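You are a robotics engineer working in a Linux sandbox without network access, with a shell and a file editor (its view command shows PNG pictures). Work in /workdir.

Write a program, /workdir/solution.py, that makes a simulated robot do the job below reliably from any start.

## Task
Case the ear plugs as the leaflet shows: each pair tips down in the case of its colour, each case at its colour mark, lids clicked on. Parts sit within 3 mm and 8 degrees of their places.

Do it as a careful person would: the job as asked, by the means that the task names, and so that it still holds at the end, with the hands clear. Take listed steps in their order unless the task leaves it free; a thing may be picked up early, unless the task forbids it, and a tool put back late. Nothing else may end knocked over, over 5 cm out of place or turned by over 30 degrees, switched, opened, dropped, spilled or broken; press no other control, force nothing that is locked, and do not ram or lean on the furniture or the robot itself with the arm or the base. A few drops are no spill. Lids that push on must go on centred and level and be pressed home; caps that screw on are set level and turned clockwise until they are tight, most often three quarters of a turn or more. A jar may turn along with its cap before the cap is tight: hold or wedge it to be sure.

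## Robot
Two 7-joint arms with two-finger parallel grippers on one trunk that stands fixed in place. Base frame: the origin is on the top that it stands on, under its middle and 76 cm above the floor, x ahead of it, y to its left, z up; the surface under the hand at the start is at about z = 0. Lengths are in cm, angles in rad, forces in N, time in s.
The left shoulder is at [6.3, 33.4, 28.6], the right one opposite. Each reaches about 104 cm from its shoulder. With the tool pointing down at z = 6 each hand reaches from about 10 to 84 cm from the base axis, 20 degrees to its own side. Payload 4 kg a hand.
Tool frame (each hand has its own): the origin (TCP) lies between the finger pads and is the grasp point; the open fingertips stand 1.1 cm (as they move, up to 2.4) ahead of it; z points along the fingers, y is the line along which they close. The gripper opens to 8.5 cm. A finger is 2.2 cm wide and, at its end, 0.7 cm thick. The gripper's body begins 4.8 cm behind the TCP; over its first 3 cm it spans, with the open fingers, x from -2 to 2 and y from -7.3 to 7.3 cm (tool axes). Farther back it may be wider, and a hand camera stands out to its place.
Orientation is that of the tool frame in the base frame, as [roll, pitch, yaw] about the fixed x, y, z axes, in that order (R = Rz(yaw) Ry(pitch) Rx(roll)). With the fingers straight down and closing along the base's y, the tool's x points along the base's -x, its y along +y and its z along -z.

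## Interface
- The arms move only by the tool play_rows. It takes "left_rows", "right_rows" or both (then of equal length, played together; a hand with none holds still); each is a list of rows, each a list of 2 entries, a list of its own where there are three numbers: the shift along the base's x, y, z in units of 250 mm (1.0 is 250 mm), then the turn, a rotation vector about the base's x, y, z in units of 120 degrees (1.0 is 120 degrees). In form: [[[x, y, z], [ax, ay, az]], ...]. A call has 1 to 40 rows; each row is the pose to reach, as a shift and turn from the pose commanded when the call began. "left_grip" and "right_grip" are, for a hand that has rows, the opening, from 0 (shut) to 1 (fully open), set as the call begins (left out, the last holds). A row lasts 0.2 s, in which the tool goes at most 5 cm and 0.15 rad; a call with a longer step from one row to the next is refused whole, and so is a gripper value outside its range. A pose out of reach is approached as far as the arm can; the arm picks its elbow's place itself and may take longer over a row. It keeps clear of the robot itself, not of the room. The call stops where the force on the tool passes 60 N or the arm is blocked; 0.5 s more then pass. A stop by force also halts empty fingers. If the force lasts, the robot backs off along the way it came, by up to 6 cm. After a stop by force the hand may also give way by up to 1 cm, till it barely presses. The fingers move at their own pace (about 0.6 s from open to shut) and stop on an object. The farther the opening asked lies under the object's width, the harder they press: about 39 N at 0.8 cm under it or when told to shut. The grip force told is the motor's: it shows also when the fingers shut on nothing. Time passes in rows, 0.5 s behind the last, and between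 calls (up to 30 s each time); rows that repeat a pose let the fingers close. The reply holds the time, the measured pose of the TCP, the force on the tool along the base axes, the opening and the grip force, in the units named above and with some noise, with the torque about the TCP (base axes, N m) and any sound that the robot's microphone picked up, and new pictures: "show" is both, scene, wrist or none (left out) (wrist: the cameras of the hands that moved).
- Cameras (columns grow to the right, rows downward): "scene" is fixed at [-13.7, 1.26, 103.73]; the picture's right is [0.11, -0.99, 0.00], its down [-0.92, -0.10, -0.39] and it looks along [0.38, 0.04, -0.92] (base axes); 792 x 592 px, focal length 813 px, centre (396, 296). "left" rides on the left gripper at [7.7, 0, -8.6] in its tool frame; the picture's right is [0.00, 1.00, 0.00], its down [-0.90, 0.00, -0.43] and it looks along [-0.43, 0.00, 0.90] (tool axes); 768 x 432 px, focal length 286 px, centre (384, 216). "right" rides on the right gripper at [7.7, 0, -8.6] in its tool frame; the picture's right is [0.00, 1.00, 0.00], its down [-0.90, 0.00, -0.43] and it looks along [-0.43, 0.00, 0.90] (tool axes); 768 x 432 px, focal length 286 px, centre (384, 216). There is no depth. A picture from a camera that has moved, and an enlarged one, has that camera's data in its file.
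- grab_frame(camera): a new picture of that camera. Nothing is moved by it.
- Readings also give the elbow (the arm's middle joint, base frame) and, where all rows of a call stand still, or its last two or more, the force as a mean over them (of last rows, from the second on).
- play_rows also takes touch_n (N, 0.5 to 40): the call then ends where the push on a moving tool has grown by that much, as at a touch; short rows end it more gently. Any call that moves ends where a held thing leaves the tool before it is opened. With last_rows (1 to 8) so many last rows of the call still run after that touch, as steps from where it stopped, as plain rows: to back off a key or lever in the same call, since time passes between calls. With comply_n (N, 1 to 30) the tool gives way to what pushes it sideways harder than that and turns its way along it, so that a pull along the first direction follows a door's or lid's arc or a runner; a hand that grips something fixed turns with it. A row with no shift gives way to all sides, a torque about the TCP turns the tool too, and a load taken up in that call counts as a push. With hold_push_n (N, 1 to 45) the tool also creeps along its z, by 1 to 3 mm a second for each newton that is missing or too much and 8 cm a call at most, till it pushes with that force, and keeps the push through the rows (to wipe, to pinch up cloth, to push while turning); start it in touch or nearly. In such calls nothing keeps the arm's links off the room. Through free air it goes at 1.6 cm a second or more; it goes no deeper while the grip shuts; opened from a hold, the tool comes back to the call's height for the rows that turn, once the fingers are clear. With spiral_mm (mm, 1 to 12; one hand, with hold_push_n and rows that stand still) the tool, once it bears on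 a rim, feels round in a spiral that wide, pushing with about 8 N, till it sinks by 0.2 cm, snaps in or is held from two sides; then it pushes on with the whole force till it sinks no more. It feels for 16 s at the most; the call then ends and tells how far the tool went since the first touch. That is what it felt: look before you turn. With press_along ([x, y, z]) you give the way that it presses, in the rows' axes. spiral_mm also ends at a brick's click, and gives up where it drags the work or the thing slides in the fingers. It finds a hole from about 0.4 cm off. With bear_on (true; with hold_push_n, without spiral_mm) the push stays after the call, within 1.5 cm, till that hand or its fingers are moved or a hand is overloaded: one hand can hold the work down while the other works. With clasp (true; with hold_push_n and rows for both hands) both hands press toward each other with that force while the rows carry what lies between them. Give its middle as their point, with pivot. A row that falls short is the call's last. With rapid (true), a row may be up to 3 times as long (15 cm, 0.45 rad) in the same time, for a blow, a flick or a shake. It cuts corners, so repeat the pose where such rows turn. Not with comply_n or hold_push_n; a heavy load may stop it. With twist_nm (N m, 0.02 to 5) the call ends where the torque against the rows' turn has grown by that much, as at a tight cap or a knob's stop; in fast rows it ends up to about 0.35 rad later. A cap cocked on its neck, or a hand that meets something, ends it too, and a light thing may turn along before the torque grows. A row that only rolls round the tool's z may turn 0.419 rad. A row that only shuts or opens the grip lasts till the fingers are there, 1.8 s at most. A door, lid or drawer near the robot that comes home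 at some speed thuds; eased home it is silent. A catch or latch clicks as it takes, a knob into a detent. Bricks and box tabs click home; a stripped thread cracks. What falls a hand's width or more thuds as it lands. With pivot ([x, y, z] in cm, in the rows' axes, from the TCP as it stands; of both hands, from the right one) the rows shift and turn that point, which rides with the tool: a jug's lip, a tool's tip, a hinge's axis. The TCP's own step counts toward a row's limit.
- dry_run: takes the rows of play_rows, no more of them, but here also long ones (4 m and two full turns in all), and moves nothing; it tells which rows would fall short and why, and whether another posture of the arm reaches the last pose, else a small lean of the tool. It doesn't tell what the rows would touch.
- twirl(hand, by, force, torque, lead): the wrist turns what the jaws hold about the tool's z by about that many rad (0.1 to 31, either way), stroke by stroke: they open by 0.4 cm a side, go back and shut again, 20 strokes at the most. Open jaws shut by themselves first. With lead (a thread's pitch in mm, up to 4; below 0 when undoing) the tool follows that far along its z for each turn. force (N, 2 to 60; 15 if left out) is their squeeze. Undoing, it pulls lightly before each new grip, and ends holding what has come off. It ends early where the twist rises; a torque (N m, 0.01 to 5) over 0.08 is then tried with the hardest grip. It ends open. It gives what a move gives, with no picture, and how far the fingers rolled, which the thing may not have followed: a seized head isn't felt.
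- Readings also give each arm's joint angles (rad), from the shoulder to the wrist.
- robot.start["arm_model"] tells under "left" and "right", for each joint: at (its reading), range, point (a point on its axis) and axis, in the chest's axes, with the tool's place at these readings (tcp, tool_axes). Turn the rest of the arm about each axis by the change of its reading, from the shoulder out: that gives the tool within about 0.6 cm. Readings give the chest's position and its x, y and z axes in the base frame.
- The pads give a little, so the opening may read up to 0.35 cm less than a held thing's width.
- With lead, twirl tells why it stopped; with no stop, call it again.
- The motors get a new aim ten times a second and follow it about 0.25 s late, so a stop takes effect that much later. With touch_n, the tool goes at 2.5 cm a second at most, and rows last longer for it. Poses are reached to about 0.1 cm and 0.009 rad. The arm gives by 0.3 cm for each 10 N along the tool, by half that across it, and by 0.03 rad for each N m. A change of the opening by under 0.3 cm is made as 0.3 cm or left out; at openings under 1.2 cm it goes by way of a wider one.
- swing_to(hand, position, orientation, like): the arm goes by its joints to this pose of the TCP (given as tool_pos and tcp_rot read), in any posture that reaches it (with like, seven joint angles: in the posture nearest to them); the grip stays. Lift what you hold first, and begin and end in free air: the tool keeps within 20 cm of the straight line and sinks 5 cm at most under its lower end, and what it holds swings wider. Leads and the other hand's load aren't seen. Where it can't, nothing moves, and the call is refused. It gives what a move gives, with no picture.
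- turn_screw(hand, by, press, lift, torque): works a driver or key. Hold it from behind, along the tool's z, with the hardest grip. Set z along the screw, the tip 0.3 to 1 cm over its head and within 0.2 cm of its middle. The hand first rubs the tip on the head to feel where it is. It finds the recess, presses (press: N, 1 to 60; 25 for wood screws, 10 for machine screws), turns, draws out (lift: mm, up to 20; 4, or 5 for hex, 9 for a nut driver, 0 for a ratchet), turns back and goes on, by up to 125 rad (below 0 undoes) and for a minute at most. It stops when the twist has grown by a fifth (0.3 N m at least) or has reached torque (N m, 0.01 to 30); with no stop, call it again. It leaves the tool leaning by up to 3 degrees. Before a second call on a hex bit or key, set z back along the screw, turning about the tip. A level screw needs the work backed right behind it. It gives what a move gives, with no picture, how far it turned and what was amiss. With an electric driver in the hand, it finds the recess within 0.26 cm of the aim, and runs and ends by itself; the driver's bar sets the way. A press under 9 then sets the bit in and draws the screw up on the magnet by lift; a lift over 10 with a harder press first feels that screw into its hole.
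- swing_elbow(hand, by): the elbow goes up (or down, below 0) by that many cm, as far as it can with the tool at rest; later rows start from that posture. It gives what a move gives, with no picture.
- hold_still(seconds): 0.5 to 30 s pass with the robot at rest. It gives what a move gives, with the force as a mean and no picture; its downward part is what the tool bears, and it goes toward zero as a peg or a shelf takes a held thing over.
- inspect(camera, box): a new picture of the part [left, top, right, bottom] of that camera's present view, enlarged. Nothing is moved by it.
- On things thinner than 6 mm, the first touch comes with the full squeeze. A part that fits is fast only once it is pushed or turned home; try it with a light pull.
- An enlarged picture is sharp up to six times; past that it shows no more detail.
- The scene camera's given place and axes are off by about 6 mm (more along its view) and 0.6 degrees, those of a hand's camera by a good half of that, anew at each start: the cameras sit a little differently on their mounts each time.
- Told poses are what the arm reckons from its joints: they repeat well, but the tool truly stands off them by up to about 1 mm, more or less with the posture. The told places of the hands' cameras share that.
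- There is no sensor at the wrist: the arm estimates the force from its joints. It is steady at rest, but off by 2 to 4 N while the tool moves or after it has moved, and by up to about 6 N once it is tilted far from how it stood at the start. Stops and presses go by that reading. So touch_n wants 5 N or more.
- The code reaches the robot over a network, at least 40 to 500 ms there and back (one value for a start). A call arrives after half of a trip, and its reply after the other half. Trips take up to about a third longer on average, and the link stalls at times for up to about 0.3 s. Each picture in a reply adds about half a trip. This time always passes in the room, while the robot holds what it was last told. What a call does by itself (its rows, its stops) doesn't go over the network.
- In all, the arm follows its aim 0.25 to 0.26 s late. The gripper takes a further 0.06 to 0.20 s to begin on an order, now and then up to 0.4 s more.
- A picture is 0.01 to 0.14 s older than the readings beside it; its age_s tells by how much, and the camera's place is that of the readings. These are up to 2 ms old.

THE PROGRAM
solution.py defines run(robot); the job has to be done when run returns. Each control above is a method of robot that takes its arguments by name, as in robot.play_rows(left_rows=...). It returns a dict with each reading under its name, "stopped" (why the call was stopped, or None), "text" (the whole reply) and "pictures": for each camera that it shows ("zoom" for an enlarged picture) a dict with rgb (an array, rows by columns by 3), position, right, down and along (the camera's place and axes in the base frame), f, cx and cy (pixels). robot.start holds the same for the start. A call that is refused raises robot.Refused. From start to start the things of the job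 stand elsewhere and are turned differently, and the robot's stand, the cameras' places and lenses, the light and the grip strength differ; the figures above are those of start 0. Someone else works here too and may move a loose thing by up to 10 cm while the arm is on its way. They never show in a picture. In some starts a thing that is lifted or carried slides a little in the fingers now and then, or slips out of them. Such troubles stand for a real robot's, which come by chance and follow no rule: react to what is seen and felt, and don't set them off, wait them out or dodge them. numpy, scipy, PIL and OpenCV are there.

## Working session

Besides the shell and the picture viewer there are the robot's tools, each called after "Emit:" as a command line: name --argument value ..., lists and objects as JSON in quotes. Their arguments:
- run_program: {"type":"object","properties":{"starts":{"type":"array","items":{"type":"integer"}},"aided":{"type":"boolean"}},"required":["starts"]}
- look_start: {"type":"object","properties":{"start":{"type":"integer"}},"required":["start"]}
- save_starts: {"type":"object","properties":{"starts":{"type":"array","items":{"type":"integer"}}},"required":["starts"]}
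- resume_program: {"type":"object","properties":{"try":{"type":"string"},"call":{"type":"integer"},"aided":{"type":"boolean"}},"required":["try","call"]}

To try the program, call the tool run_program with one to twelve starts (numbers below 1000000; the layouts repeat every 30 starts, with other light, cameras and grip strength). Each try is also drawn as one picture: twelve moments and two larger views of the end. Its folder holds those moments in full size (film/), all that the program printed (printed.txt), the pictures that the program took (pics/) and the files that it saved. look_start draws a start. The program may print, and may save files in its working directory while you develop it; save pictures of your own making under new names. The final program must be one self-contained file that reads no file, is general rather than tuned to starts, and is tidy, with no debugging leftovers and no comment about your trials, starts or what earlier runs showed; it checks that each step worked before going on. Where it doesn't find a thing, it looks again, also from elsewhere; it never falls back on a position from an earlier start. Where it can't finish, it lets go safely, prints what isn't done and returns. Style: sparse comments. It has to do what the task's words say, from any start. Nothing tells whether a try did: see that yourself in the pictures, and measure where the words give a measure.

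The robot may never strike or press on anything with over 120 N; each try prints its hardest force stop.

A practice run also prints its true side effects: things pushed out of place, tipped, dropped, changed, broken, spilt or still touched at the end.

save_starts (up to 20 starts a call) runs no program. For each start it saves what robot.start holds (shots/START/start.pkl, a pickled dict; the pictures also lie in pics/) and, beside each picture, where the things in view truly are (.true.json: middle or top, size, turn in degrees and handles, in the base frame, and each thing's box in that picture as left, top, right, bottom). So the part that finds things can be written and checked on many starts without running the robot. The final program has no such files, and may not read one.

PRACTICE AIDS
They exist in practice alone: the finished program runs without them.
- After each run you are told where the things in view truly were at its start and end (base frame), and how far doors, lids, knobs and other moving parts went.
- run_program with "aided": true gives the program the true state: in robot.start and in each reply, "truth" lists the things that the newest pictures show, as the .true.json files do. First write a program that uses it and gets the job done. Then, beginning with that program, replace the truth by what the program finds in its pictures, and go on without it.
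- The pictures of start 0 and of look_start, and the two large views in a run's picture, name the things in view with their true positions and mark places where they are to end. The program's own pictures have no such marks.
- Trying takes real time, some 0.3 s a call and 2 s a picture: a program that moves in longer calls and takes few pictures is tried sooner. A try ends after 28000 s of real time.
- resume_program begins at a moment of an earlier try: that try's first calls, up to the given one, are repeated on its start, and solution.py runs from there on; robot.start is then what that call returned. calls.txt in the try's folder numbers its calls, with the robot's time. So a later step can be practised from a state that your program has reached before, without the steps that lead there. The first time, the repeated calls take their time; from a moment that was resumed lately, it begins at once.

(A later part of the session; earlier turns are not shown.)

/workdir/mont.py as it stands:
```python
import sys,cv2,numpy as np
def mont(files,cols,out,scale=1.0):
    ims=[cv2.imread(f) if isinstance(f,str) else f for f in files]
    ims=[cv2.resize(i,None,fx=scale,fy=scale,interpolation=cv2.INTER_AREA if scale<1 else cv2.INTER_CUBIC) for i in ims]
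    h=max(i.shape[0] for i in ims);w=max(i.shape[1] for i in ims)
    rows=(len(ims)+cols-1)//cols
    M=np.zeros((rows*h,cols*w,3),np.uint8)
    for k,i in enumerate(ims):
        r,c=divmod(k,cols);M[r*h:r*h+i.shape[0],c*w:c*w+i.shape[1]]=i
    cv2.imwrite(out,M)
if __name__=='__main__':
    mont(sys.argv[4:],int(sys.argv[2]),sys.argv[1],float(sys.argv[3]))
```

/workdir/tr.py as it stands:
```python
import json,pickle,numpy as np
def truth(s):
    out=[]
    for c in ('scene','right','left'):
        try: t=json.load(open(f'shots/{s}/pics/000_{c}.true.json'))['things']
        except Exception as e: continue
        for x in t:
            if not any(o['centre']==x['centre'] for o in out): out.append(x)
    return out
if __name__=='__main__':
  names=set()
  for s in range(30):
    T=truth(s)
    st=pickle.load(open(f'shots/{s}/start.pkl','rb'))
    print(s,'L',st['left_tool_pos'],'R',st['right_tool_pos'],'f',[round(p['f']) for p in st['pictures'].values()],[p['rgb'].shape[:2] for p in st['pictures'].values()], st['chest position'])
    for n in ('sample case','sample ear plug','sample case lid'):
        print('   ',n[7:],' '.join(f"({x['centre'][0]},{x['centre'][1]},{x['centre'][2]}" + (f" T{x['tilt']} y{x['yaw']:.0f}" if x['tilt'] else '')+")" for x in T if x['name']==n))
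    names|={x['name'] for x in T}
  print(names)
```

```bash
cd /workdir && cat src/e_arm.py src/f_plan.py
```

```text
# ---------------------------------------------------------------- arms

WRIST = 31.3


class Arm:
    def __init__(self, robot, name):
        self.robot, self.name = robot, name
        self.side = 1 if name == "left" else -1
        self.shoulder = np.add(robot.start["arm_model"][name]["point"][1], robot.start["chest position"])
        self.mount = np.eye(4)
        self.calibrated = self.parked = False
        self.read(robot.start)
        self.aim = self.pose
        self.lens = robot.start["pictures"][name]
        self.camera = inv(self.pose) @ camera_pose(self.lens)

    def read(self, reply):
        self.reply = reply
        R = Rotation.from_euler("xyz", reply[self.name + "_tcp_rot"]).as_matrix()
        self.pose = pose(reply[self.name + "_tool_pos"], R)
        self.opening = reply[self.name + "_grip_width"]
        self.roll = reply[self.name + "_joint angles"][6]

    def look(self, at=None, height=7.0):
        """A new view; given a point, it is enlarged to about that many cm round it."""
        if at is None:
            reply = self.robot.grab_frame(camera=self.name)
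        else:
            q = apply(inv(self.pose @ self.camera @ self.mount), at)
            size = np.array(self.lens["rgb"].shape[1::-1])
            half = size * np.clip(height * self.lens["f"] / q[2] / size[1], 1 / 5, 1) / 2
            middle = np.clip(q[:2] / q[2] * self.lens["f"] + size / 2, half, size - half)
            reply = self.robot.inspect(camera=self.name, box=[int(v) for v in (*(middle - half), *(middle + half))])
        return View(next(iter(reply["pictures"].values())), self)

    def bearing(self, p):
        return np.arctan2(p[1] - self.shoulder[1], p[0] - self.shoulder[0])

    def split(self, T, roll=0.0):
        """Position, heading and lean of a pose. The heading is wound as the last joint allows."""
        lean = swing(-Z, T[:3, 2])
        heading = heading_of(turn(-lean) @ T[:3, :3] @ DOWN)
        middle = self.bearing(T[:3, 3] - WRIST * T[:3, 2]) - np.pi - self.side * roll
        heading += 2 * np.pi * np.round((middle - heading) / (2 * np.pi))
        return np.r_[T[:3, 3], heading, lean]

    def strain(self, T):
        """0 well inside the arm's reach, 1 and more at its limits."""
        wrist = T[:3, 3] - WRIST * T[:3, 2]
        stretch = norm(wrist - self.shoulder)
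        roll = abs(self.split(T)[3] + np.pi - self.bearing(wrist))
        return max(0, (stretch - 67) / 5.5, (31 - stretch) / 5.5, (roll - rad(145)) / rad(22))

    def path(self, poses, step=4.0, turn_step=0.12):
        """Poses, a row apart, from the present aim through the given ones."""
        rows, a = [], self.split(self.aim, self.roll)
        for T in poses:
            d = self.split(T) - a
            if norm(d[:3]) < 12 and abs(abs(d[3]) - 2 * np.pi) < 0.3:
                d[3] -= np.sign(d[3]) * 2 * np.pi
            n = int(np.ceil(max(norm(d[:3]) / step, (abs(d[3]) + norm(d[4:])) / turn_step, 1)))
            for k in range(1, n + 1):
                q = a + d * k / n
                rows.append(pose(q[:3], turn(q[4:]) @ tool_axes(q[3])))
            a = a + d
        return rows

    def rows(self, poses):
        return {self.name + "_rows": [[((T[:3, 3] - self.aim[:3, 3]) / 25).tolist(),
                                       (rotvec(T[:3, :3] @ self.aim[:3, :3].T) / rad(120)).tolist()] for T in poses]}

    def reaches(self, *poses):
        try:
            return "fall short" not in self.robot.dry_run(**self.rows(self.path(poses, 30, 1.0)[:40]))["text"]
        except self.robot.Refused:
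            return False

    def play(self, poses, opening=None, **options):
        """Plays one call; false if it was stopped or fell short."""
        if opening is not None:
            options[self.name + "_grip"] = float(np.clip(opening / FULL_OPENING, 0, 1))
        try:
            self.read(self.robot.play_rows(**self.rows(poses), **options))
        except self.robot.Refused as refusal:
            raise Failed(f"a move was refused: {refusal}")
        arrived = not self.reply["stopped"] and "short by" not in self.reply["text"]
        self.aim = poses[-1] if arrived else self.pose
        return arrived

    def attempt(self, *poses, step=4.0, opening=None, **options):
        rows = self.path(poses, step)
        rows += rows[-1:]
        while rows:
            turns = [norm(rotvec(T[:3, :3] @ self.aim[:3, :3].T)) for T in rows[:40]]
            n = next((k for k, a in enumerate(turns) if a > 2.9), len(turns))
            if not self.play(rows[:n], opening, **options):
                return False
            rows, opening = rows[n:], None
        return True

    def move(self, *poses, **options):
        if not self.attempt(*poses, **options):
            raise Failed(f"the {self.name} arm didn't get there: {self.reply['stopped'] or 'out of reach'}")

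    def grip(self, opening):
        self.play([self.aim], opening)

    def arc(self, start, end):
        return [pose(np.r_[self.shoulder[:2], 51] + turn(Z * a) @ X * 31, tool_axes(a - 0.75 * np.pi))
                for a in np.linspace(start, end, 6)]

    def park(self):
        """Swings the hand high up and out to its own side, out of the other arm's way."""
        if not self.parked:
            self.move(shifted(self.aim, Z * max(0, 30 - self.aim[2, 3])),
                      *self.arc(self.bearing(self.aim[:3, 3]), self.side * np.pi / 2))
            self.parked = True

    def unpark(self, toward):
        if self.parked:
            self.parked = False
            self.move(*self.arc(self.side * np.pi / 2, self.bearing(toward)))


# ---------------------------------------------------------------- grasps and clearance

FAR = 2.5
HOVER = 3.5
WIDTH_OF_STEM = 0.55


def grown(boxes, margin):
    boxes = np.array(boxes).reshape(-1, 4, 4)
    boxes[:, :3, :3] *= 1 + margin / np.linalg.norm(boxes[:, :3, :3], axis=1, keepdims=True)
    return boxes


def gaps(A, B):
    """For each box of B, how far at least it is from all boxes of A, up to FAR. Below 0 they overlap."""
    A = np.reshape(A, (-1, 4, 4))
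    apart = A[:, None, :3, 3] - B[:, :3, 3]
    i, j = np.nonzero((abs(apart) - abs(A[:, None, :3, :3]).sum(3) - abs(B[:, :3, :3]).sum(2)).max(2) < FAR)
    edges = np.concatenate([A[i, :3, :3], B[j, :3, :3]], 2)
    sides = unit(edges.transpose(0, 2, 1))
    axes = np.concatenate([sides, np.cross(sides[:, :3, None], sides[:, None, 3:]).reshape(-1, 9, 3)], 1)
    along = abs(axes @ apart[i, j, :, None])[..., 0] - abs(axes @ edges).sum(2)
    least = np.full(len(B), FAR)
    np.minimum.at(least, j, ((along - 1e-4) / (norm(axes) + 1e-9)).max(1))
    return least


def gripper(opening):
    return np.concatenate([fingers(opening), HAND])


def lowest(boxes):
    return np.min(boxes[:, 2, 3] - abs(boxes[:, 2, :3]).sum(1))


def backed_off(T, by):
    """The pose drawn back upward, square to the line along which the fingers close."""
    return shifted(T, by * unit(Z - T[:3, 1] * T[2, 1]))


def crowding(T, width, opening, obstacles):
    """How tight it is for the hand to come down to a pose and shut there; infinite if it would touch."""
    swept = [backed_off(T, by) @ gripper(opening) for by in (0, 1.5, HOVER, 7)]
    swept += [T @ fingers(w) for w in (width, (width + opening) / 2)]
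    room = gaps(np.concatenate(swept), obstacles)
    return np.sum(np.maximum(0, 1 - room / 0.8) ** 2) if room.min() > 0 else np.inf


@dataclass
class Grasp:
    """The tool's pose in a thing's frame. Only some grasps let the thing be put in its place."""
    pose: np.ndarray
    width: float
    cost: float
    seats: bool


def grasps(thing):
    up = thing.pose[2, :3]
    found = []

    def add(tip, closing, approach, width, cost, seats):
        tilt = angle(-approach, up)
        if tilt < rad(62) and abs(closing @ up) < 0.6:
            T = pose(tip - approach * fingertip(width), np.c_[np.cross(closing, approach), closing, approach])
            found.append(Grasp(T, width, cost + (tilt / rad(50)) ** 2, seats))

    leans = rad(np.arange(-60, 61, 10))
    standing = thing.tilt < rad(45)
    if thing.kind == "plug":
        sides = [(Y, 1.2), (-Y, 1.2)]
        turns = np.arange(0, 360, 15) if standing else (90, 270, 75, 105, 255, 285)
        for a, lean, aside in itertools.product(rad(turns), leans[1:-1], (0, 0.35, -0.35)):
            closing = turn(Z * a) @ X
            approach = turn(closing * lean) @ -Z
            tip = Z * max(1.9, 1.7 + 0.56 * np.tan(abs(lean))) + aside * np.cross(closing, approach)
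            add(tip, closing, approach, WIDTH_OF_STEM, (lean / rad(45)) ** 2 + abs(aside) + 2 * abs(closing @ up), True)
    else:
        sides = [(Y, 3.2), (-Y, 3.2), (X, 5.4), (-X, 5.4)]
        for (closing, width), lean, aside in itertools.product(sides if standing else [], leans[2:-2], (0, 1, -1)):
            height = (0.9 if thing.kind == "case" else 0.55) + 1.1 * np.sin(abs(lean))
            tip = Z * height + np.cross(closing, Z) * aside * (1.0 if width < 4 else 0.4)
            add(tip, closing, turn(closing * lean) @ -Z, width, (lean / rad(35)) ** 2 + 0.8 * abs(aside), width < 4)
    for (closing, width), lean in itertools.product([] if standing else sides, leans):
        approach = turn(closing * lean) @ unit(closing * (closing @ up) - up)
        add(Z * thing.shape.middle + 0.3 * approach, closing, approach, width, 0, False)
    return sorted(found, key=lambda grasp: grasp.cost)


@dataclass
class Plan:
    cost: float
    arm: Arm
    thing: Thing
    grasp: Grasp
    opening: float
    goal: np.ndarray

    @property
    def pick(self):
        return self.thing.pose @ self.grasp.pose


def plans(thing, goals, obstacles, arms):
    """Ways to move a thing to one of the (pose, cost) pairs that goals gives for a grasp; arms maps to costs."""
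    found = []
    for grasp in grasps(thing):
        if len(found) > 12 and grasp.cost > min(plan.cost for plan in found):
            break
        pick, options = thing.pose @ grasp.pose, goals(grasp)
        able = [arm for arm in arms if options and max(arm.strain(pick), arm.strain(backed_off(pick, 7))) < 1]
        if not able:
            continue
        tight, opening = min((crowding(pick, grasp.width, grasp.width + slack, obstacles) + extra, grasp.width + slack)
                             for slack, extra in ((1.5, 0), (0.8, 0.6)))
        for goal, extra in options if tight < np.inf else []:
            place = goal @ grasp.pose
            cost = grasp.cost + tight + extra + crowding(place, grasp.width, grasp.width + 1, obstacles)
            for arm in able if cost < np.inf else []:
                strains = np.array([arm.strain(pick), arm.strain(place), arm.strain(shifted(place, Z * HOVER))])
                travel = abs(arm.split(pick)[3] - arm.split(place)[3]) / 15
                if strains.max() < 1:
                    found.append(Plan(cost + arms[arm] + strains @ strains + travel, arm, thing, grasp, opening, goal))
    return found
```

```bash
cd /workdir && cat src/g_job.py src/x_debug.py
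```

```text
# ---------------------------------------------------------------- the job

@dataclass(eq=False)
class Step:
    """One part to put in its place. The place is given in the stand's frame."""
    kind: str
    colour: str
    case: str
    place: np.ndarray
    done: bool = False


class Job:
    def __init__(self, robot):
        self.arms = [Arm(robot, "right"), Arm(robot, "left")]
        self.arm = self.stand = self.board = self.leaflet = None
        self.steps, self.loose = [], []
        self.held = self.held_pose = None
        self.surveys = {arm: 0 for arm in self.arms}
        self.last_seen = {}

    # ---- what stands where

    def placed(self):
        return [Thing(step.kind, step.colour, self.stand @ step.place) for step in self.steps if step.done]

    def columns(self, top):
        return [pose((*arm.shoulder[:2], 0), turn(Z * a)) @ box((-4.8, 4.8), (-2, 2), (0, top))
                for arm in self.arms for a in rad((0, 45, 90, 135))]

    def obstacles(self, spared=None):
        """Everything the hand must keep off. What lies beyond the board's surroundings counts as taken."""
        groups = [grown([box((-99, 199), (-199, 199), (-9, 0))], 0.12),
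                  grown(self.columns(34) + [box((-12, 8.5), (-5, 5), (0, 99))], 0.4)]
        if self.board is not None:
            beyond = self.board @ np.array([box((21, 60), (-60, 60), (-1, 6)), box((-9, 60), (43, 60), (-1, 4)),
                                            box((12, 60), (-60, -39), (-1, 4)), box((-9, 60), (-80, -54), (-1, 42))])
            groups += [beyond if spared is None else beyond[gaps(spared.boxes, beyond) > 1],
                       grown(self.board @ np.array(BOARD.boxes), 0.12), grown(self.stand @ STAND.boxes[0], 0.12)]
            groups += [grown(thing.boxes, 0.12) for thing in self.loose + self.placed() if thing is not spared]
        if self.leaflet is not None:
            groups.append(grown(self.leaflet @ LEAFLET.boxes[0], 0.5))
        return np.concatenate(groups)

    # ---- getting about

    def load(self):
        return np.zeros((0, 4, 4)) if self.held is None else self.held_pose @ np.array(self.held.shape.boxes)

    def travel(self, target, opening=None, spared=None):
        """Goes to a pose in free air, as low as is safe, by way of the air over the stand if need be."""
        arm, obstacles = self.arm, self.obstacles(spared)
        body = np.concatenate([gripper(arm.opening), gripper(opening or arm.opening), self.load()])
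        levels = (7.5, 11, 16) if self.held is None else (4.9, 5.6, 6.8, 7.5, 11, 16)
        for _, level, by_hub in sorted((level + 3 * by_hub, level, by_hub) for level in levels for by_hub in (0, 1)):
            ends = [shifted(T, Z * max(0, level - lowest(T @ body))) for T in (arm.aim, target)]
            hubs = [pose((self.stand[0, 3], np.clip(T[1, 3] - self.stand[1, 3], -10, 10) + self.stand[1, 3], T[2, 3]),
                         T[:3, :3]) for T in ends] if by_hub else []
            route = [ends[0], ends[0], *hubs, ends[1], ends[1], target]
            way = arm.path(route, 2.0)[len(arm.path(route[:1], 2.0)):]
            wanted = np.minimum(0.6, gaps([T @ body for T in (ends[0], target)], obstacles) - 0.05)
            if (gaps([T @ body for T in way], obstacles) > wanted).all() and arm.reaches(*route):
                return arm.move(*route, step=4.0 if self.held is None else 3.0, opening=opening)
        raise Failed("no free way there")

    def over_stand(self, x, y, z, heading, lean=0):
        return pose((self.stand[0, 3] + x, self.stand[1, 3] + y, z), tool_axes(rad(heading), rad(lean)))

    def use(self, arm):
        """Makes this arm the one at work, with the other parked."""
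        if arm is not self.arm:
            self.put_arm_away()
            arm.unpark(self.stand[:3, 3])
            self.arm = arm
            arm.move(self.over_stand(1, 0, 30, 90 * arm.side))
        if not arm.calibrated:
            self.calibrate()

    def put_arm_away(self):
        if not self.arm.parked:
            self.travel(self.over_stand(1, 0, 24, 90 * self.arm.side), FULL_OPENING)
            self.arm.park()

    # ---- looking

    def find_stand(self):
        arm = self.arm
        for x, y in ((27, 0), (27, -12), (27, 12), (34, 0), (22, 0)):
            high = pose((x, y, max(24, arm.aim[2, 3])), tool_axes(arm.side * np.pi / 2, rad(10)))
            arm.move(shifted(arm.aim, Z * (high[2, 3] - arm.aim[2, 3])), high, opening=FULL_OPENING)
            arm.move(shifted(high, Z * (24 - high[2, 3])))
            stand, score = spot_stand(arm.look())
            if score > 0.55:
                self.stand = stand
                return
        raise Failed("the stand isn't in sight")

    def calibrate(self):
        arm, home = self.arm, 90 * self.arm.side
        for height in (9.5, 11.5, 13):
            views, arm.mount = [], np.eye(4)
            for z, heading in ((23, -home), (height, -home), (height + 3, 180), (height, home), (23, home)):
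                arm.move(self.over_stand(1, 0, z, heading), opening=FULL_OPENING)
                views.append(arm.look().without([B for thing in self.placed() for B in thing.boxes], 0.5))
            stand, score = calibrate(arm, self.stand, views)
            if score > 0.6:
                self.stand, arm.calibrated = stand, True
                return views
            self.find_stand()
        raise Failed("the hand's camera doesn't make out the stand")

    def list_steps(self, views):
        """The leaflet's order: cases, then the pairs of plugs, then the lids. The marks tell the places."""
        strength = np.zeros((4, 4))
        for view, (k, y) in itertools.product(views, enumerate(PLACES)):
            rgb, seen = view.sample(view.project([apply(self.stand, [(MARK_X, y + d, 0) for d in (-1, 0, 1)])]))
            strength[k, :3] += [np.sum(cue(rgb, colour) * seen) for colour in COLOURS[:3]]
        order = max(itertools.permutations(range(4)), key=lambda order: strength[order, range(4)].sum())
        seats = {colour: pose((POCKET_X, PLACES[k], -POCKET_DEPTH), turn(Z * np.pi / 2))
                 for colour, k in zip(COLOURS, order)}
        self.steps = [Step("case", c, c, seats[c]) for c in COLOURS]
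        self.steps += [Step("plug", c, c, seats[c] @ pose((x, 0, PLUG_SEAT))) for c in COLOURS for x in (HOLE_X, -HOLE_X)]
        self.steps += [Step("lid", "clear", c, seats[c] @ pose(Z * LID_SEAT)) for c in COLOURS]

    def survey(self, arm):
        """Looks over the half of the bench across from this arm, from other places each time."""
        self.use(arm)
        turn_no, views = self.surveys[arm], []
        self.surveys[arm] += 1
        for k in range(6):
            T = self.over_stand(-3 if (k + turn_no) % 2 else 7, -arm.side * (7.5 * k - 2 + 3 * (turn_no % 3)),
                                (16, 18, 14)[turn_no % 3], 90 * arm.side, 25)
            if arm.strain(T) < 1 and arm.reaches(T):
                arm.move(T) if views else self.travel(T, FULL_OPENING)
                views.append(arm.look())
        if self.board is None:
            self.board = fit(BOARD, self.stand @ pose((3.2, 0, BOARD_TOP - STAND_TOP)), views, "any", (1, 0.6, 0.3), FLAT)[0]
        if self.leaflet is None:
            self.leaflet = find_leaflet(self.stand, views)
        self.take_stock(views, np.sort(self.stand[1, 3] + arm.side * np.array([12, -52])))

    def take_stock(self, views, span):
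        chart = Chart((7, self.stand[0, 3] + 27), span)
        screens = self.columns(18) + ([] if self.leaflet is None else [self.leaflet @ LEAFLET.boxes[0]])
        allowed = ~chart.covered(screens, 0.2)
        views = [view.without(screens, 0.3) for view in views]
        marks = {step.colour: [self.stand @ box((MARK_X - 0.45, MARK_X + 0.45), step.place[1, 3] + np.array([-2.5, 2.5]),
                                               (-0.01, 0.01))] for step in self.steps[:4]}
        found, placed = [], self.placed()
        for kind, colour in dict.fromkeys((step.kind, step.colour) for step in self.steps):
            count = sum(not step.done for step in self.steps if (step.kind, step.colour) == (kind, colour))
            if count:
                alike = (colour,) if kind != "lid" else ("white", "clear")
                known = [B for thing in found + placed if thing.colour in alike for B in thing.boxes]
                known += marks.get(colour, [self.stand @ STAND.boxes[0]]) if kind != "case" else []
                found += search(kind, colour, count, chart, [view.without(known, 0.25) for view in views], allowed)
        self.loose = found + [thing for thing in self.loose if not span[0] + 9 < thing.centre[1] < span[1] - 9
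                              and all(norm(thing.centre - other.centre) > 1.2 for other in found)]

    def candidates(self, step):
        """The loose things that would do for a step. Looks for them if none is known."""
        name = f"{step.colour} {step.kind}"
        hint = self.last_seen.get(name)
        order = sorted(self.arms, key=lambda arm: self.surveys[arm] if hint is None
                       else arm.side * (hint[1] - self.stand[1, 3]))
        for arm in [None] + order * 2:
            if arm is not None:
                self.survey(arm)
            things = [thing for thing in self.loose if thing.name == name]
            if things:
                return things
        raise Failed(f"no {name} is in sight")

    def lose(self, thing, why):
        self.last_seen[thing.name] = thing.centre
        self.loose = [other for other in self.loose if other is not thing]
        raise Failed(f"the {thing.name} {why}")

    # ---- choosing a way

    def seat_goals(self, step, grasp):
        if not grasp.seats:
            return []
        seat = self.stand @ step.place
        if step.kind != "plug":
            return [(seat @ pose(R=turn(Z * a)), 0) for a in (0, np.pi)]
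        pads = lowest(grasp.pose @ fingers(grasp.width)[:2])
        drop = max(0.25, 2.05 - pads)
        closing = np.arctan2(grasp.pose[1, 1], grasp.pose[0, 1])
        return [(seat @ pose(Z * drop, turn(Z * (a - closing))), drop + 0.5 * abs(np.cos(a)))
                for a in rad((90, 270, 45, 135, 225, 315, 0, 180)) if drop < 1.15]

    def spare_goals(self, thing, spots, grasp):
        """Poses on a free spot of the board, the thing turned a quarter toward upright if it had tumbled."""
        up, closing = thing.pose[2, :3], grasp.pose[:3, 1]
        if thing.kind == "plug":
            ups = [] if grasp.seats else [up]
        else:
            ups = [Z] if up[2] > -0.7 else [np.cross(closing, Z), np.cross(Z, closing)]
        goals = []
        for up, spot, a in itertools.product(ups, spots, rad((0, 90, 180, 270))):
            R = turn(swing(up, Z))
            T = pose(spot, turn(Z * (a - heading_of(R @ grasp.pose[:3, :3]))) @ R)
            boxes = T @ np.array(thing.shape.boxes)
            T = shifted(T, np.r_[(spot - apply(T, Z * thing.shape.middle))[:2], BOARD_TOP + 0.05 - lowest(boxes)])
            tilt = angle(T[:3, :3] @ grasp.pose[:3, 2], -Z)
            if tilt < rad(62) and abs(up @ closing) < 0.2:
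                goals.append((T, (tilt / rad(50)) ** 2 + abs(up[0]) * (thing.kind != "plug")))
        return goals

    def free_spots(self, thing):
        obstacles = self.obstacles(thing)
        spots = [apply(self.board, (x, y, 0)) for x in (-7, -3, 1, 5) for y in range(-30, 31, 3)]
        room = [gaps(pose(spot) @ box((-2.5, 2.5), (-2.5, 2.5), (FAR, FAR + 1)), grown(obstacles, 0)).min() for spot in spots]
        return [spots[k] for k in np.argsort(np.round(np.negative(room), 1) + 0.01 * norm(spots - self.stand[:3, 3]))[:3]]

    def choose(self, step):
        """The best plan that an arm can carry out, and whether it ends in the step's place."""
        things = self.candidates(step)
        for direct in (True, False):
            arms = {arm: 0 if arm is self.arm else 1.5 for arm in self.arms}
            options = []
            for thing in things:
                spots = [] if direct else self.free_spots(thing)
                goals = partial(self.seat_goals, step) if direct else partial(self.spare_goals, thing, spots)
                options += plans(thing, goals, self.obstacles(thing), arms)
            options.sort(key=lambda plan: plan.cost - 2 * plan.thing.score)
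            for arm in dict.fromkeys(plan.arm for plan in options):
                self.use(arm)
                for plan in [plan for plan in options if plan.arm is arm][:10]:
                    ends = (plan.pick, plan.goal @ plan.grasp.pose)
                    if arm.reaches(shifted(arm.aim, Z * 5), *[backed_off(T, by) for T in ends for by in (7, 0, 7)]):
                        return plan, direct
        self.lose(things[0], "can't be got at")

    # ---- handling

    def clear_pose(self, options, spared=None):
        """The first of the poses that is free and in reach, else the last."""
        body = np.concatenate([gripper(self.arm.opening), self.load()])
        obstacles = self.obstacles(spared)
        return next((T for T in options if self.arm.strain(T) < 0.9 and gaps(T @ body, obstacles).min() > 0.5
                     and self.arm.reaches(shifted(self.arm.aim, Z * 5), T)), options[-1])

    def line_up(self, plan):
        """Hovers over the thing and measures it from there; false if the plan no longer fits."""
        arm, thing = self.arm, plan.thing
        high, aside = backed_off(plan.pick, 7), unit(np.cross(plan.pick[:3, 1], Z))
        self.travel(self.clear_pose([shifted(high, aside * d) for d in (3.5, -3.5, 0)], thing), plan.opening, thing)
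        views = [arm.look(thing.centre, 9)]
        arm.move(backed_off(plan.pick, HOVER))
        views.append(arm.look(thing.centre, 8))
        seen = measure(thing, views)
        if agreement(thing.shape, seen.pose, views[1:], thing.colour) < 0.5:
            self.lose(thing, "isn't where it was")
        planned = plan.pick
        thing.pose, thing.score = seen.pose, seen.score
        change = inv(planned) @ plan.pick
        return (norm(change[:3, 3]) < 1.2 and norm(rotvec(change[:3, :3])) < rad(14)
                and crowding(plan.pick, plan.grasp.width, plan.opening, self.obstacles(thing)) < np.inf)

    def take(self, plan):
        arm, thing, pick = self.arm, plan.thing, plan.pick
        arm.move(backed_off(pick, HOVER - 0.5))
        arm.attempt(backed_off(pick, 0.6), pick, step=0.45, touch_n=8)
        if norm(arm.pose[:3, 3] - pick[:3, 3]) < 0.3:
            arm.grip(0)
        if abs(arm.opening - plan.grasp.width) > 0.2 + 0.07 * plan.grasp.width:
            arm.grip(plan.opening)
            arm.move(backed_off(arm.aim, HOVER + 1), step=1.5)
            self.lose(thing, "wasn't caught")
        self.loose.remove(thing)
        self.held, self.held_pose = thing, inv(plan.grasp.pose)
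        self.held_pose[[0, 2], 3] = apply(inv(arm.pose), thing.pose[:3, 3])[[0, 2]]
        arm.move(shifted(arm.aim, Z * HOVER), step=1.5)

    def check_hold(self):
        """Measures how the thing sits between the fingers by now."""
        arm, thing = self.arm, self.held
        T = arm.pose @ self.held_pose
        view = arm.look(apply(T, Z * thing.shape.middle), 5 if thing.kind == "plug" else 8)
        self.held_pose = inv(arm.pose) @ measure_held(thing, T, view)

    def check_stand(self):
        screens = [B for thing in self.placed() for B in thing.boxes] + list(self.arm.pose @ self.load())
        view = self.arm.look().without(screens, 0.2)
        stand, score = fit(STAND, self.stand, [view], "any", (0.35, 0.2, 0.12, 0.1), (1, 1, 1e-3, 1e-4, 1e-4, 0.01))
        if score < 0.5:
            stand, score = fit(STAND, spot_stand(view)[0], [view], "any", (0.3, 0.15, 0.1), FLAT)
        if score < 0.5:
            raise Failed("the stand isn't where it was")
        self.stand = stand

    def lower(self, T, past):
        """Lowers the held thing to a pose, feeling for a touch. Gives how far above that pose it came to rest."""
        arm, place = self.arm, T @ inv(self.held_pose)
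        arm.move(shifted(place, Z * HOVER), step=2.0)
        if arm.attempt(shifted(place, Z * 1.0), step=0.5, touch_n=8):
            arm.attempt(shifted(place, -Z * past), step=0.2, touch_n=8)
        self.mind_load()
        return arm.pose[2, 3] - place[2, 3]

    def mind_load(self):
        if self.arm.opening < self.held_width - 0.2 - 0.12 * self.held_width:
            raise Failed(f"the {self.held.name} slipped out")

    def let_go(self):
        arm, thing = self.arm, self.held
        thing.pose = arm.pose @ self.held_pose
        self.held = None
        arm.grip(self.held_width + 1)
        arm.move(shifted(arm.aim, Z * (HOVER + 0.5)), step=1.5)
        return thing

    def press(self):
        """Presses straight down till the lid clicks; false if it doesn't."""
        arm = self.arm
        for force in (24, 36):
            start = arm.aim
            arm.attempt(shifted(start, -Z * force / 13), step=0.2, touch_n=force)
            heard = arm.reply["text"]
            arm.attempt(pose((*start[:2, 3], arm.pose[2, 3]), start[:3, :3]))
            if "snap" in heard or "click" in heard:
                return True
        return False

    def put_in(self, step, plan):
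        arm, goal = self.arm, inv(self.stand) @ plan.goal
        for attempt in range(3):
            above = shifted(self.stand @ goal @ inv(self.held_pose), Z * HOVER)
            self.travel(self.clear_pose([shifted(above, self.stand[:3, 0] * x) for x in (-7.7, 5.5, 0)]))
            self.check_hold()
            self.check_stand()
            short = self.lower(self.stand @ goal, {"case": 0.15, "plug": 0.0, "lid": 0.3}[step.kind])
            if short < 0.33 and (step.kind != "lid" or self.press()):
                break
            arm.move(shifted(arm.aim, Z * HOVER), step=1.5)
        else:
            raise Failed(f"the {self.held.name} doesn't go home")
        thing = self.let_go()
        if not self.sits(step):
            self.lose(thing, "doesn't sit right")
        step.done = True

    def sits(self, step):
        seat = Thing(step.kind, step.colour, self.stand @ step.place)
        self.arm.look(seat.centre, 7)
        return True

    def put_aside(self, goal):
        self.travel(shifted(goal @ inv(self.held_pose), Z * HOVER))
        self.check_hold()
        self.lower(goal, 0.3)
        self.loose.append(self.let_go())

    def recover(self):
        """Empties the hand, setting down what it holds, and raises it."""
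        arm, thing = self.arm, self.held
        if thing is not None:
            try:
                self.mind_load()
                T = arm.pose @ self.held_pose
                boxes = pose(R=T[:3, :3]) @ np.array(thing.shape.boxes)
                self.put_aside(pose(self.free_spots(thing)[0] - Z * lowest(boxes), T[:3, :3]))
            except Failed:
                self.last_seen[thing.name], self.held = arm.pose[:3, 3], None
                if arm.opening > 0.2:
                    arm.attempt(shifted(arm.aim, -Z * arm.aim[2, 3]), step=0.5, touch_n=7)
                    arm.grip(arm.opening + 1)
        if not arm.parked:
            arm.attempt(shifted(arm.aim, Z * max(0, 12 - arm.aim[2, 3])), step=2.0)

    def carry_out(self, step):
        for _ in range(10):
            try:
                plan, direct = self.choose(step)
                if self.line_up(plan):
                    self.held_width = plan.grasp.width
                    self.take(plan)
                    self.put_in(step, plan) if direct else self.put_aside(plan.goal)
            except Failed as failure:
                print(f"{step.case} {step.kind}: {failure}")
                self.recover()
            if step.done:
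                return

    def work(self):
        self.arms[1].park()
        self.find_stand()
        self.list_steps(self.calibrate())
        self.survey(self.arm)
        for k, step in enumerate(self.steps):
            if all(other.done for other in self.steps[:k] if other.case == step.case and other.kind != step.kind):
                self.carry_out(step)
        self.put_arm_away()


def run(robot):
    job = Job(robot)
    try:
        job.work()
    except Failed as failure:
        print(f"Stopped: {failure}.")
    undone = [f"{step.case} {step.kind}" for step in job.steps if not step.done]
    print("Not done: " + (", ".join(undone) or "everything") if undone or not job.steps else "All done.")


import pickle, sys, time, traceback
_run=run
def run(robot):
    log=[]; out=open('out.txt','w'); st={'truth':[], 'calls':0,'t':0}
    NAMES={'case':'sample case','plug':'sample ear plug','lid':'sample case lid'}
    def pr(*a): print(f"[{st['calls']} {st['t']:.0f}s]",*a,file=out,flush=True)
    class Spy:
        start=robot.start; Refused=robot.Refused
        def __getattr__(s,n):
            def call(**k):
                r=getattr(robot,n)(**k); st['calls']+=1; st['t']=r.get('time',st['t']) or st['t']
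                if n in('grab_frame','inspect'):
                    st['pic']=next(iter(r['pictures'].values())); st['truth']=r.get('truth') or []
                else:
                    extra=[l[:230] for l in r['text'].split('\n') if l and not l.startswith(('left_','right_','chest','time','truth','head'))]
                    if n=='dry_run': extra=[l for l in extra if 'every row is in reach' not in l][:1]
                    if extra: pr('    .',n,[r.get(h+'_contact_force') for h in('left','right') if h+'_rows' in k],extra)
                return r
            return call
    def tr(th):
        ts=[t for t in st['truth'] if t['name']==NAMES[th.kind]]
        s=f"{th.name} {th.centre.round(2)} tilt {np.degrees(th.tilt):.0f} sc {th.score:.2f}"
        if not ts: return s
        t=min(ts,key=lambda t:norm(th.centre-t['centre']))
        dy=(np.degrees(heading_of(th.pose))-t['yaw']+90)%180-90 if th.kind!='plug' else 0
        return s+f" | err {(th.centre-t['centre']).round(2)} ttilt {t['tilt']} dyaw {dy:.1f}"
    def wrap(o,n,after=None,before=None):
        f=getattr(o,n) if not isinstance(o,dict) else o[n]
        def g(*a,**k):
            if before: before(*a,**k)
            r=f(*a,**k)
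            if after: after(r,*a,**k)
            return r
        setattr(o,n,g) if not isinstance(o,dict) else o.__setitem__(n,g)
    G=Job.work.__globals__
    def looked(v,arm,*a,**k):
        p=dict(st['pic']); f=sys._getframe(2)
        while f.f_code.co_name in('g','<listcomp>','<lambda>'): f=f.f_back
        job=st.get('job'); step=st.get('step')
        p.update(name=f.f_code.co_name,hand=arm.name,tool=arm.pose.copy(),opening=arm.opening,truth=st['truth'],call=st['calls'],mount=arm.mount.copy(),
                 stand=None if job.stand is None else job.stand.copy(),step=step and (step.kind,step.colour,step.place),
                 held=job.held and (job.held.kind,job.held.colour,job.held_pose.copy()),thing=st.get('thing') and (st['thing'].kind,st['thing'].colour,st['thing'].pose.copy()),
                 placed=[(t.kind,t.colour,t.pose) for t in job.placed()])
        p['png']=cv2.imencode('.png',p.pop('rgb'))[1]; log.append(p); st.setdefault('alltruth',[]).extend(st['truth'])
    wrap(Arm,'look',looked)
    wrap(Job,'work',before=lambda job:st.update(job=job))
    wrap(Job,'carry_out',before=lambda job,s:(st.update(step=s),pr('==',s.case,s.kind)))
    wrap(Job,'line_up',before=lambda job,p:st.update(thing=p.thing),after=lambda r,*a:r or pr('  replan'))
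    wrap(G,'calibrate',lambda r,arm,*a:pr('cal',arm.name,r[0][:3,3].round(2),round(r[1],2),arm.mount[:3,3].round(2),rotvec(arm.mount[:3,:3]).round(3)))
    def stock(r,job,*a):
        st['truth']=st.pop('alltruth',[])[::-1]
        pr('stock',' '.join(f'{t.colour[0]}{t.kind[0]}{t.score:.2f}' for t in job.loose), 'leaflet',None if job.leaflet is None else (job.leaflet-job.stand)[:2,3].round(1))
    wrap(Job,'take_stock',stock)
    def chosen(r,job,s):
        p=r[0]; a=p.arm.split(p.pick); b=p.arm.split(p.goal@p.grasp.pose)
        pr('  plan',p.arm.name,'direct' if r[1] else 'ASIDE',f'cost {p.cost:.1f} open {p.opening:.1f} at',p.thing.centre.round(1),f'head {np.degrees(a[3]):.0f}>{np.degrees(b[3]):.0f} lean {np.degrees(norm(a[4:])):.0f}>{np.degrees(norm(b[4:])):.0f}')
    wrap(Job,'choose',chosen)
    wrap(G,'measure',lambda r,*a:pr('  seen',tr(r)))
    def held(r,th,T,v):
        pr('  held',tr(Thing(th.kind,th.colour,r,agreement(th.shape,r,[v],th.colour))),'moved',(r-T)[:3,3].round(2),'w',v.arm.opening)
    wrap(G,'measure_held',held)
    wrap(Job,'lower',lambda r,job,T,past:pr(f'  lower short {r:.2f} off',(job.arm.pose@job.held_pose-T)[:2,3].round(2),'stand',job.stand[:2,3].round(2)))
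    wrap(Job,'sits',lambda r,job,s:pr('  sits',r,tr(Thing(s.kind,s.colour,job.stand@s.place))))
    wrap(Job,'recover',before=lambda job:pr('  FAIL',sys.exc_info()[1],'w',job.arm.opening))
    t0=time.process_time()
    try: _run(Spy())
    except Exception: pr(traceback.format_exc()); print('CRASH')
    finally:
        pr('cpu',round(time.process_time()-t0)); pickle.dump(log,open('log.pkl','wb'))
```

```bash
cd /workdir; cat t4.py; cat lib.py dev.py; ls runs | tail -30; ls
```

```text
# planner feasibility on the true layouts
from lib import *
from tr import truth
def mkthing(t):
    k={v:k for k,v in NAMES.items()}[t['name']]
    R=turn(Z*rad(t['yaw']))
    if t['tilt']:
        if k=='plug': R=R@turn(Y*rad(t['tilt']))
        else: R=R@turn(Y*rad(t['tilt']))
    return tidied(Thing(k,'red',pose(np.array(t['centre'])-R[:,2]*SHAPES[k].middle,R),1))
class R0: pass
def mkjob(s):
    r=R0(); r.start=pickle.load(open(f'shots/{s}/start.pkl','rb')); j=Job(r); T=truth(s)
    lid=[t for t in T if t['name']=='sample ear plug' and t['centre'][2]==2.6]
    return j,T
if __name__=='__main__':
  for s in STANDS:
    j,T=mkjob(s); j.stand=pose((*STANDS[s],3.1)); j.board=j.stand@pose((3.2,0,-2.2)); j.leaflet=j.stand@pose((17.05,13.5,-3.1))
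    j.loose=[mkthing(t) for t in T if t['name'] in NAMES.values()]
    seat=pose((POCKET_X,PLACES[1],-POCKET_DEPTH),turn(Z*np.pi/2)); o=[]; t0=time.time()
    for th in j.loose:
        if th.kind!='plug' and th.tilt>.05: continue
        j.steps=[Step('case','red','red',seat,th.kind!='case')]
        st=Step(th.kind,'red','red',seat@pose({'case':(0,0,0),'plug':(1.15,0,.5),'lid':(0,0,1.8)}[th.kind]))
        P=plans(th,partial(j.seat_goals,st),j.obstacles(th),{a:0 for a in j.arms})
        if not P: o.append(f'NONE:{th.kind}{th.centre.round(0)}t{np.degrees(th.tilt):.0f}'); continue
        p=min(P,key=lambda p:p.cost); o.append(f"{th.kind[0]}{'L' if th.tilt>1 else ''}{p.arm.name[0]}{p.cost:.1f}/{np.degrees(angle(p.pick[:3,2],-Z)):.0f}")
    print(s,' '.join(o),round(time.time()-t0,1))
import glob,pickle,time,sys,os
for _f in sorted(glob.glob('/workdir/src/[a-w]_*.py')): exec(compile(open(_f).read(),_f,'exec'))
from dev import load
from mont import mont
STANDS={4:(24.3,-5),15:(24.3,-5),18:(24.3,-5),27:(24.3,-5),7:(29.3,-5),12:(24.3,5),17:(24.3,5),0:(29.3,0),14:(29.3,0),23:(29.3,0),28:(24.3,0)}
class Fake:
    def __init__(s,name): s.name=name; s.mount=np.eye(4); s.calibrated=False
def mkview(p,arm):
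    arm.pose,arm.opening=p['tool'],p['opening']; v=View(p,arm); v.p=p; return v
def draw(v,items,mask=True,k=1):
    im=cv2.resize(np.ascontiguousarray(v.p['rgb'][...,::-1] if hasattr(v,'p') else v.rgb[...,::-1].astype(np.uint8)),None,fx=k,fy=k,interpolation=cv2.INTER_CUBIC)
    if mask:
        cs,_=cv2.findContours(v.hidden,cv2.RETR_LIST,cv2.CHAIN_APPROX_NONE); cv2.drawContours(im,[c*k for c in cs],-1,(0,255,255),1)
    for sh,T in items:
        for P,n,c in outlines(sh,T,v,'any'):
            for u in v.project(P): cv2.circle(im,tuple(np.clip(np.round((u+.5)*k-.5),-9999,9999).astype(int).tolist()),0 if k==1 else 1,(0,255,0),-1)
    return im
def sets():
    for f in sorted(glob.glob('/workdir/runs/009_*/log.pkl')+glob.glob('/workdir/runs/010_*/log.pkl')):
        yield int(f.split('start')[1].split('/')[0]),load(f)
NAMES={'case':'sample case','plug':'sample ear plug','lid':'sample case lid'}
def cmp(th,TR):
    ts=[t for t in TR if t['name']==NAMES[th.kind]]
    if not ts: return None,None,None,None
    t=min(ts,key=lambda t:norm(th.centre-t['centre']))
    dy=(np.degrees(heading_of(th.pose))-t['yaw']+90)%180-90 if th.kind!='plug' else 0
    return t,th.centre-t['centre'],np.degrees(th.tilt)-t['tilt'],dy
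import numpy as np, cv2, pickle
from mont import mont
def cam(p): return np.array([p['right'],p['down'],p['along']],float),np.array(p['position'],float)
def proj(p,X):
    R,c=cam(p); v=(np.asarray(X)-c)@R.T
    return v[...,:2]/v[...,2:]*p['f']+[p['cx']-.5,p['cy']-.5]
def ortho(p,x0,x1,y0,y1,z,s):
    xs=np.arange(x1,x0,-1/s); ys=np.arange(y1,y0,-1/s)
    G=np.stack(np.broadcast_arrays(xs[:,None],ys[None,:],z),-1)
    u=proj(p,G).astype(np.float32)
    return cv2.remap(p['rgb'],u[...,0],u[...,1],cv2.INTER_CUBIC)
from scipy.spatial.transform import Rotation as Ro
def fix(p,dr=(.0078,.0069,0),dt=(-.334,.07,-.157)):
    R,c=cam(p); p=dict(p); p['position']=c+R.T@dt; R=Ro.from_rotvec(dr).as_matrix().T@R
    p['right'],p['down'],p['along']=R; return p
def ray(p,u,v):
    R,c=cam(p); return c,np.array([(u+.5-p['cx'])/p['f'],(v+.5-p['cy'])/p['f'],1])@R
def hit(p,u,v,n,d):
    c,r=ray(p,u,v); n=np.array(n,float); return c+r*(d-n@c)/(n@r)
def load(f):
    L=pickle.load(open(f,'rb'))
    for p in L:
        if 'png' in p: p['rgb']=cv2.imdecode(p.pop('png'),1)
    return L
002_start1
004_start0
005_start0
006_start0
007_start0
008_start0
009_start14
009_start17
010_start12
010_start15
010_start18
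010_start23
010_start27
010_start28
010_start4
010_start7
012_start4
013_start0
cal1.py
dev.py
exlib.py
lib.py
mk.sh
mont.py
mounts.pkl
pics
runs
shots
solution.py
src
start0
t1.py
t2.py
t3.py
t4.py
tr.py
v
```

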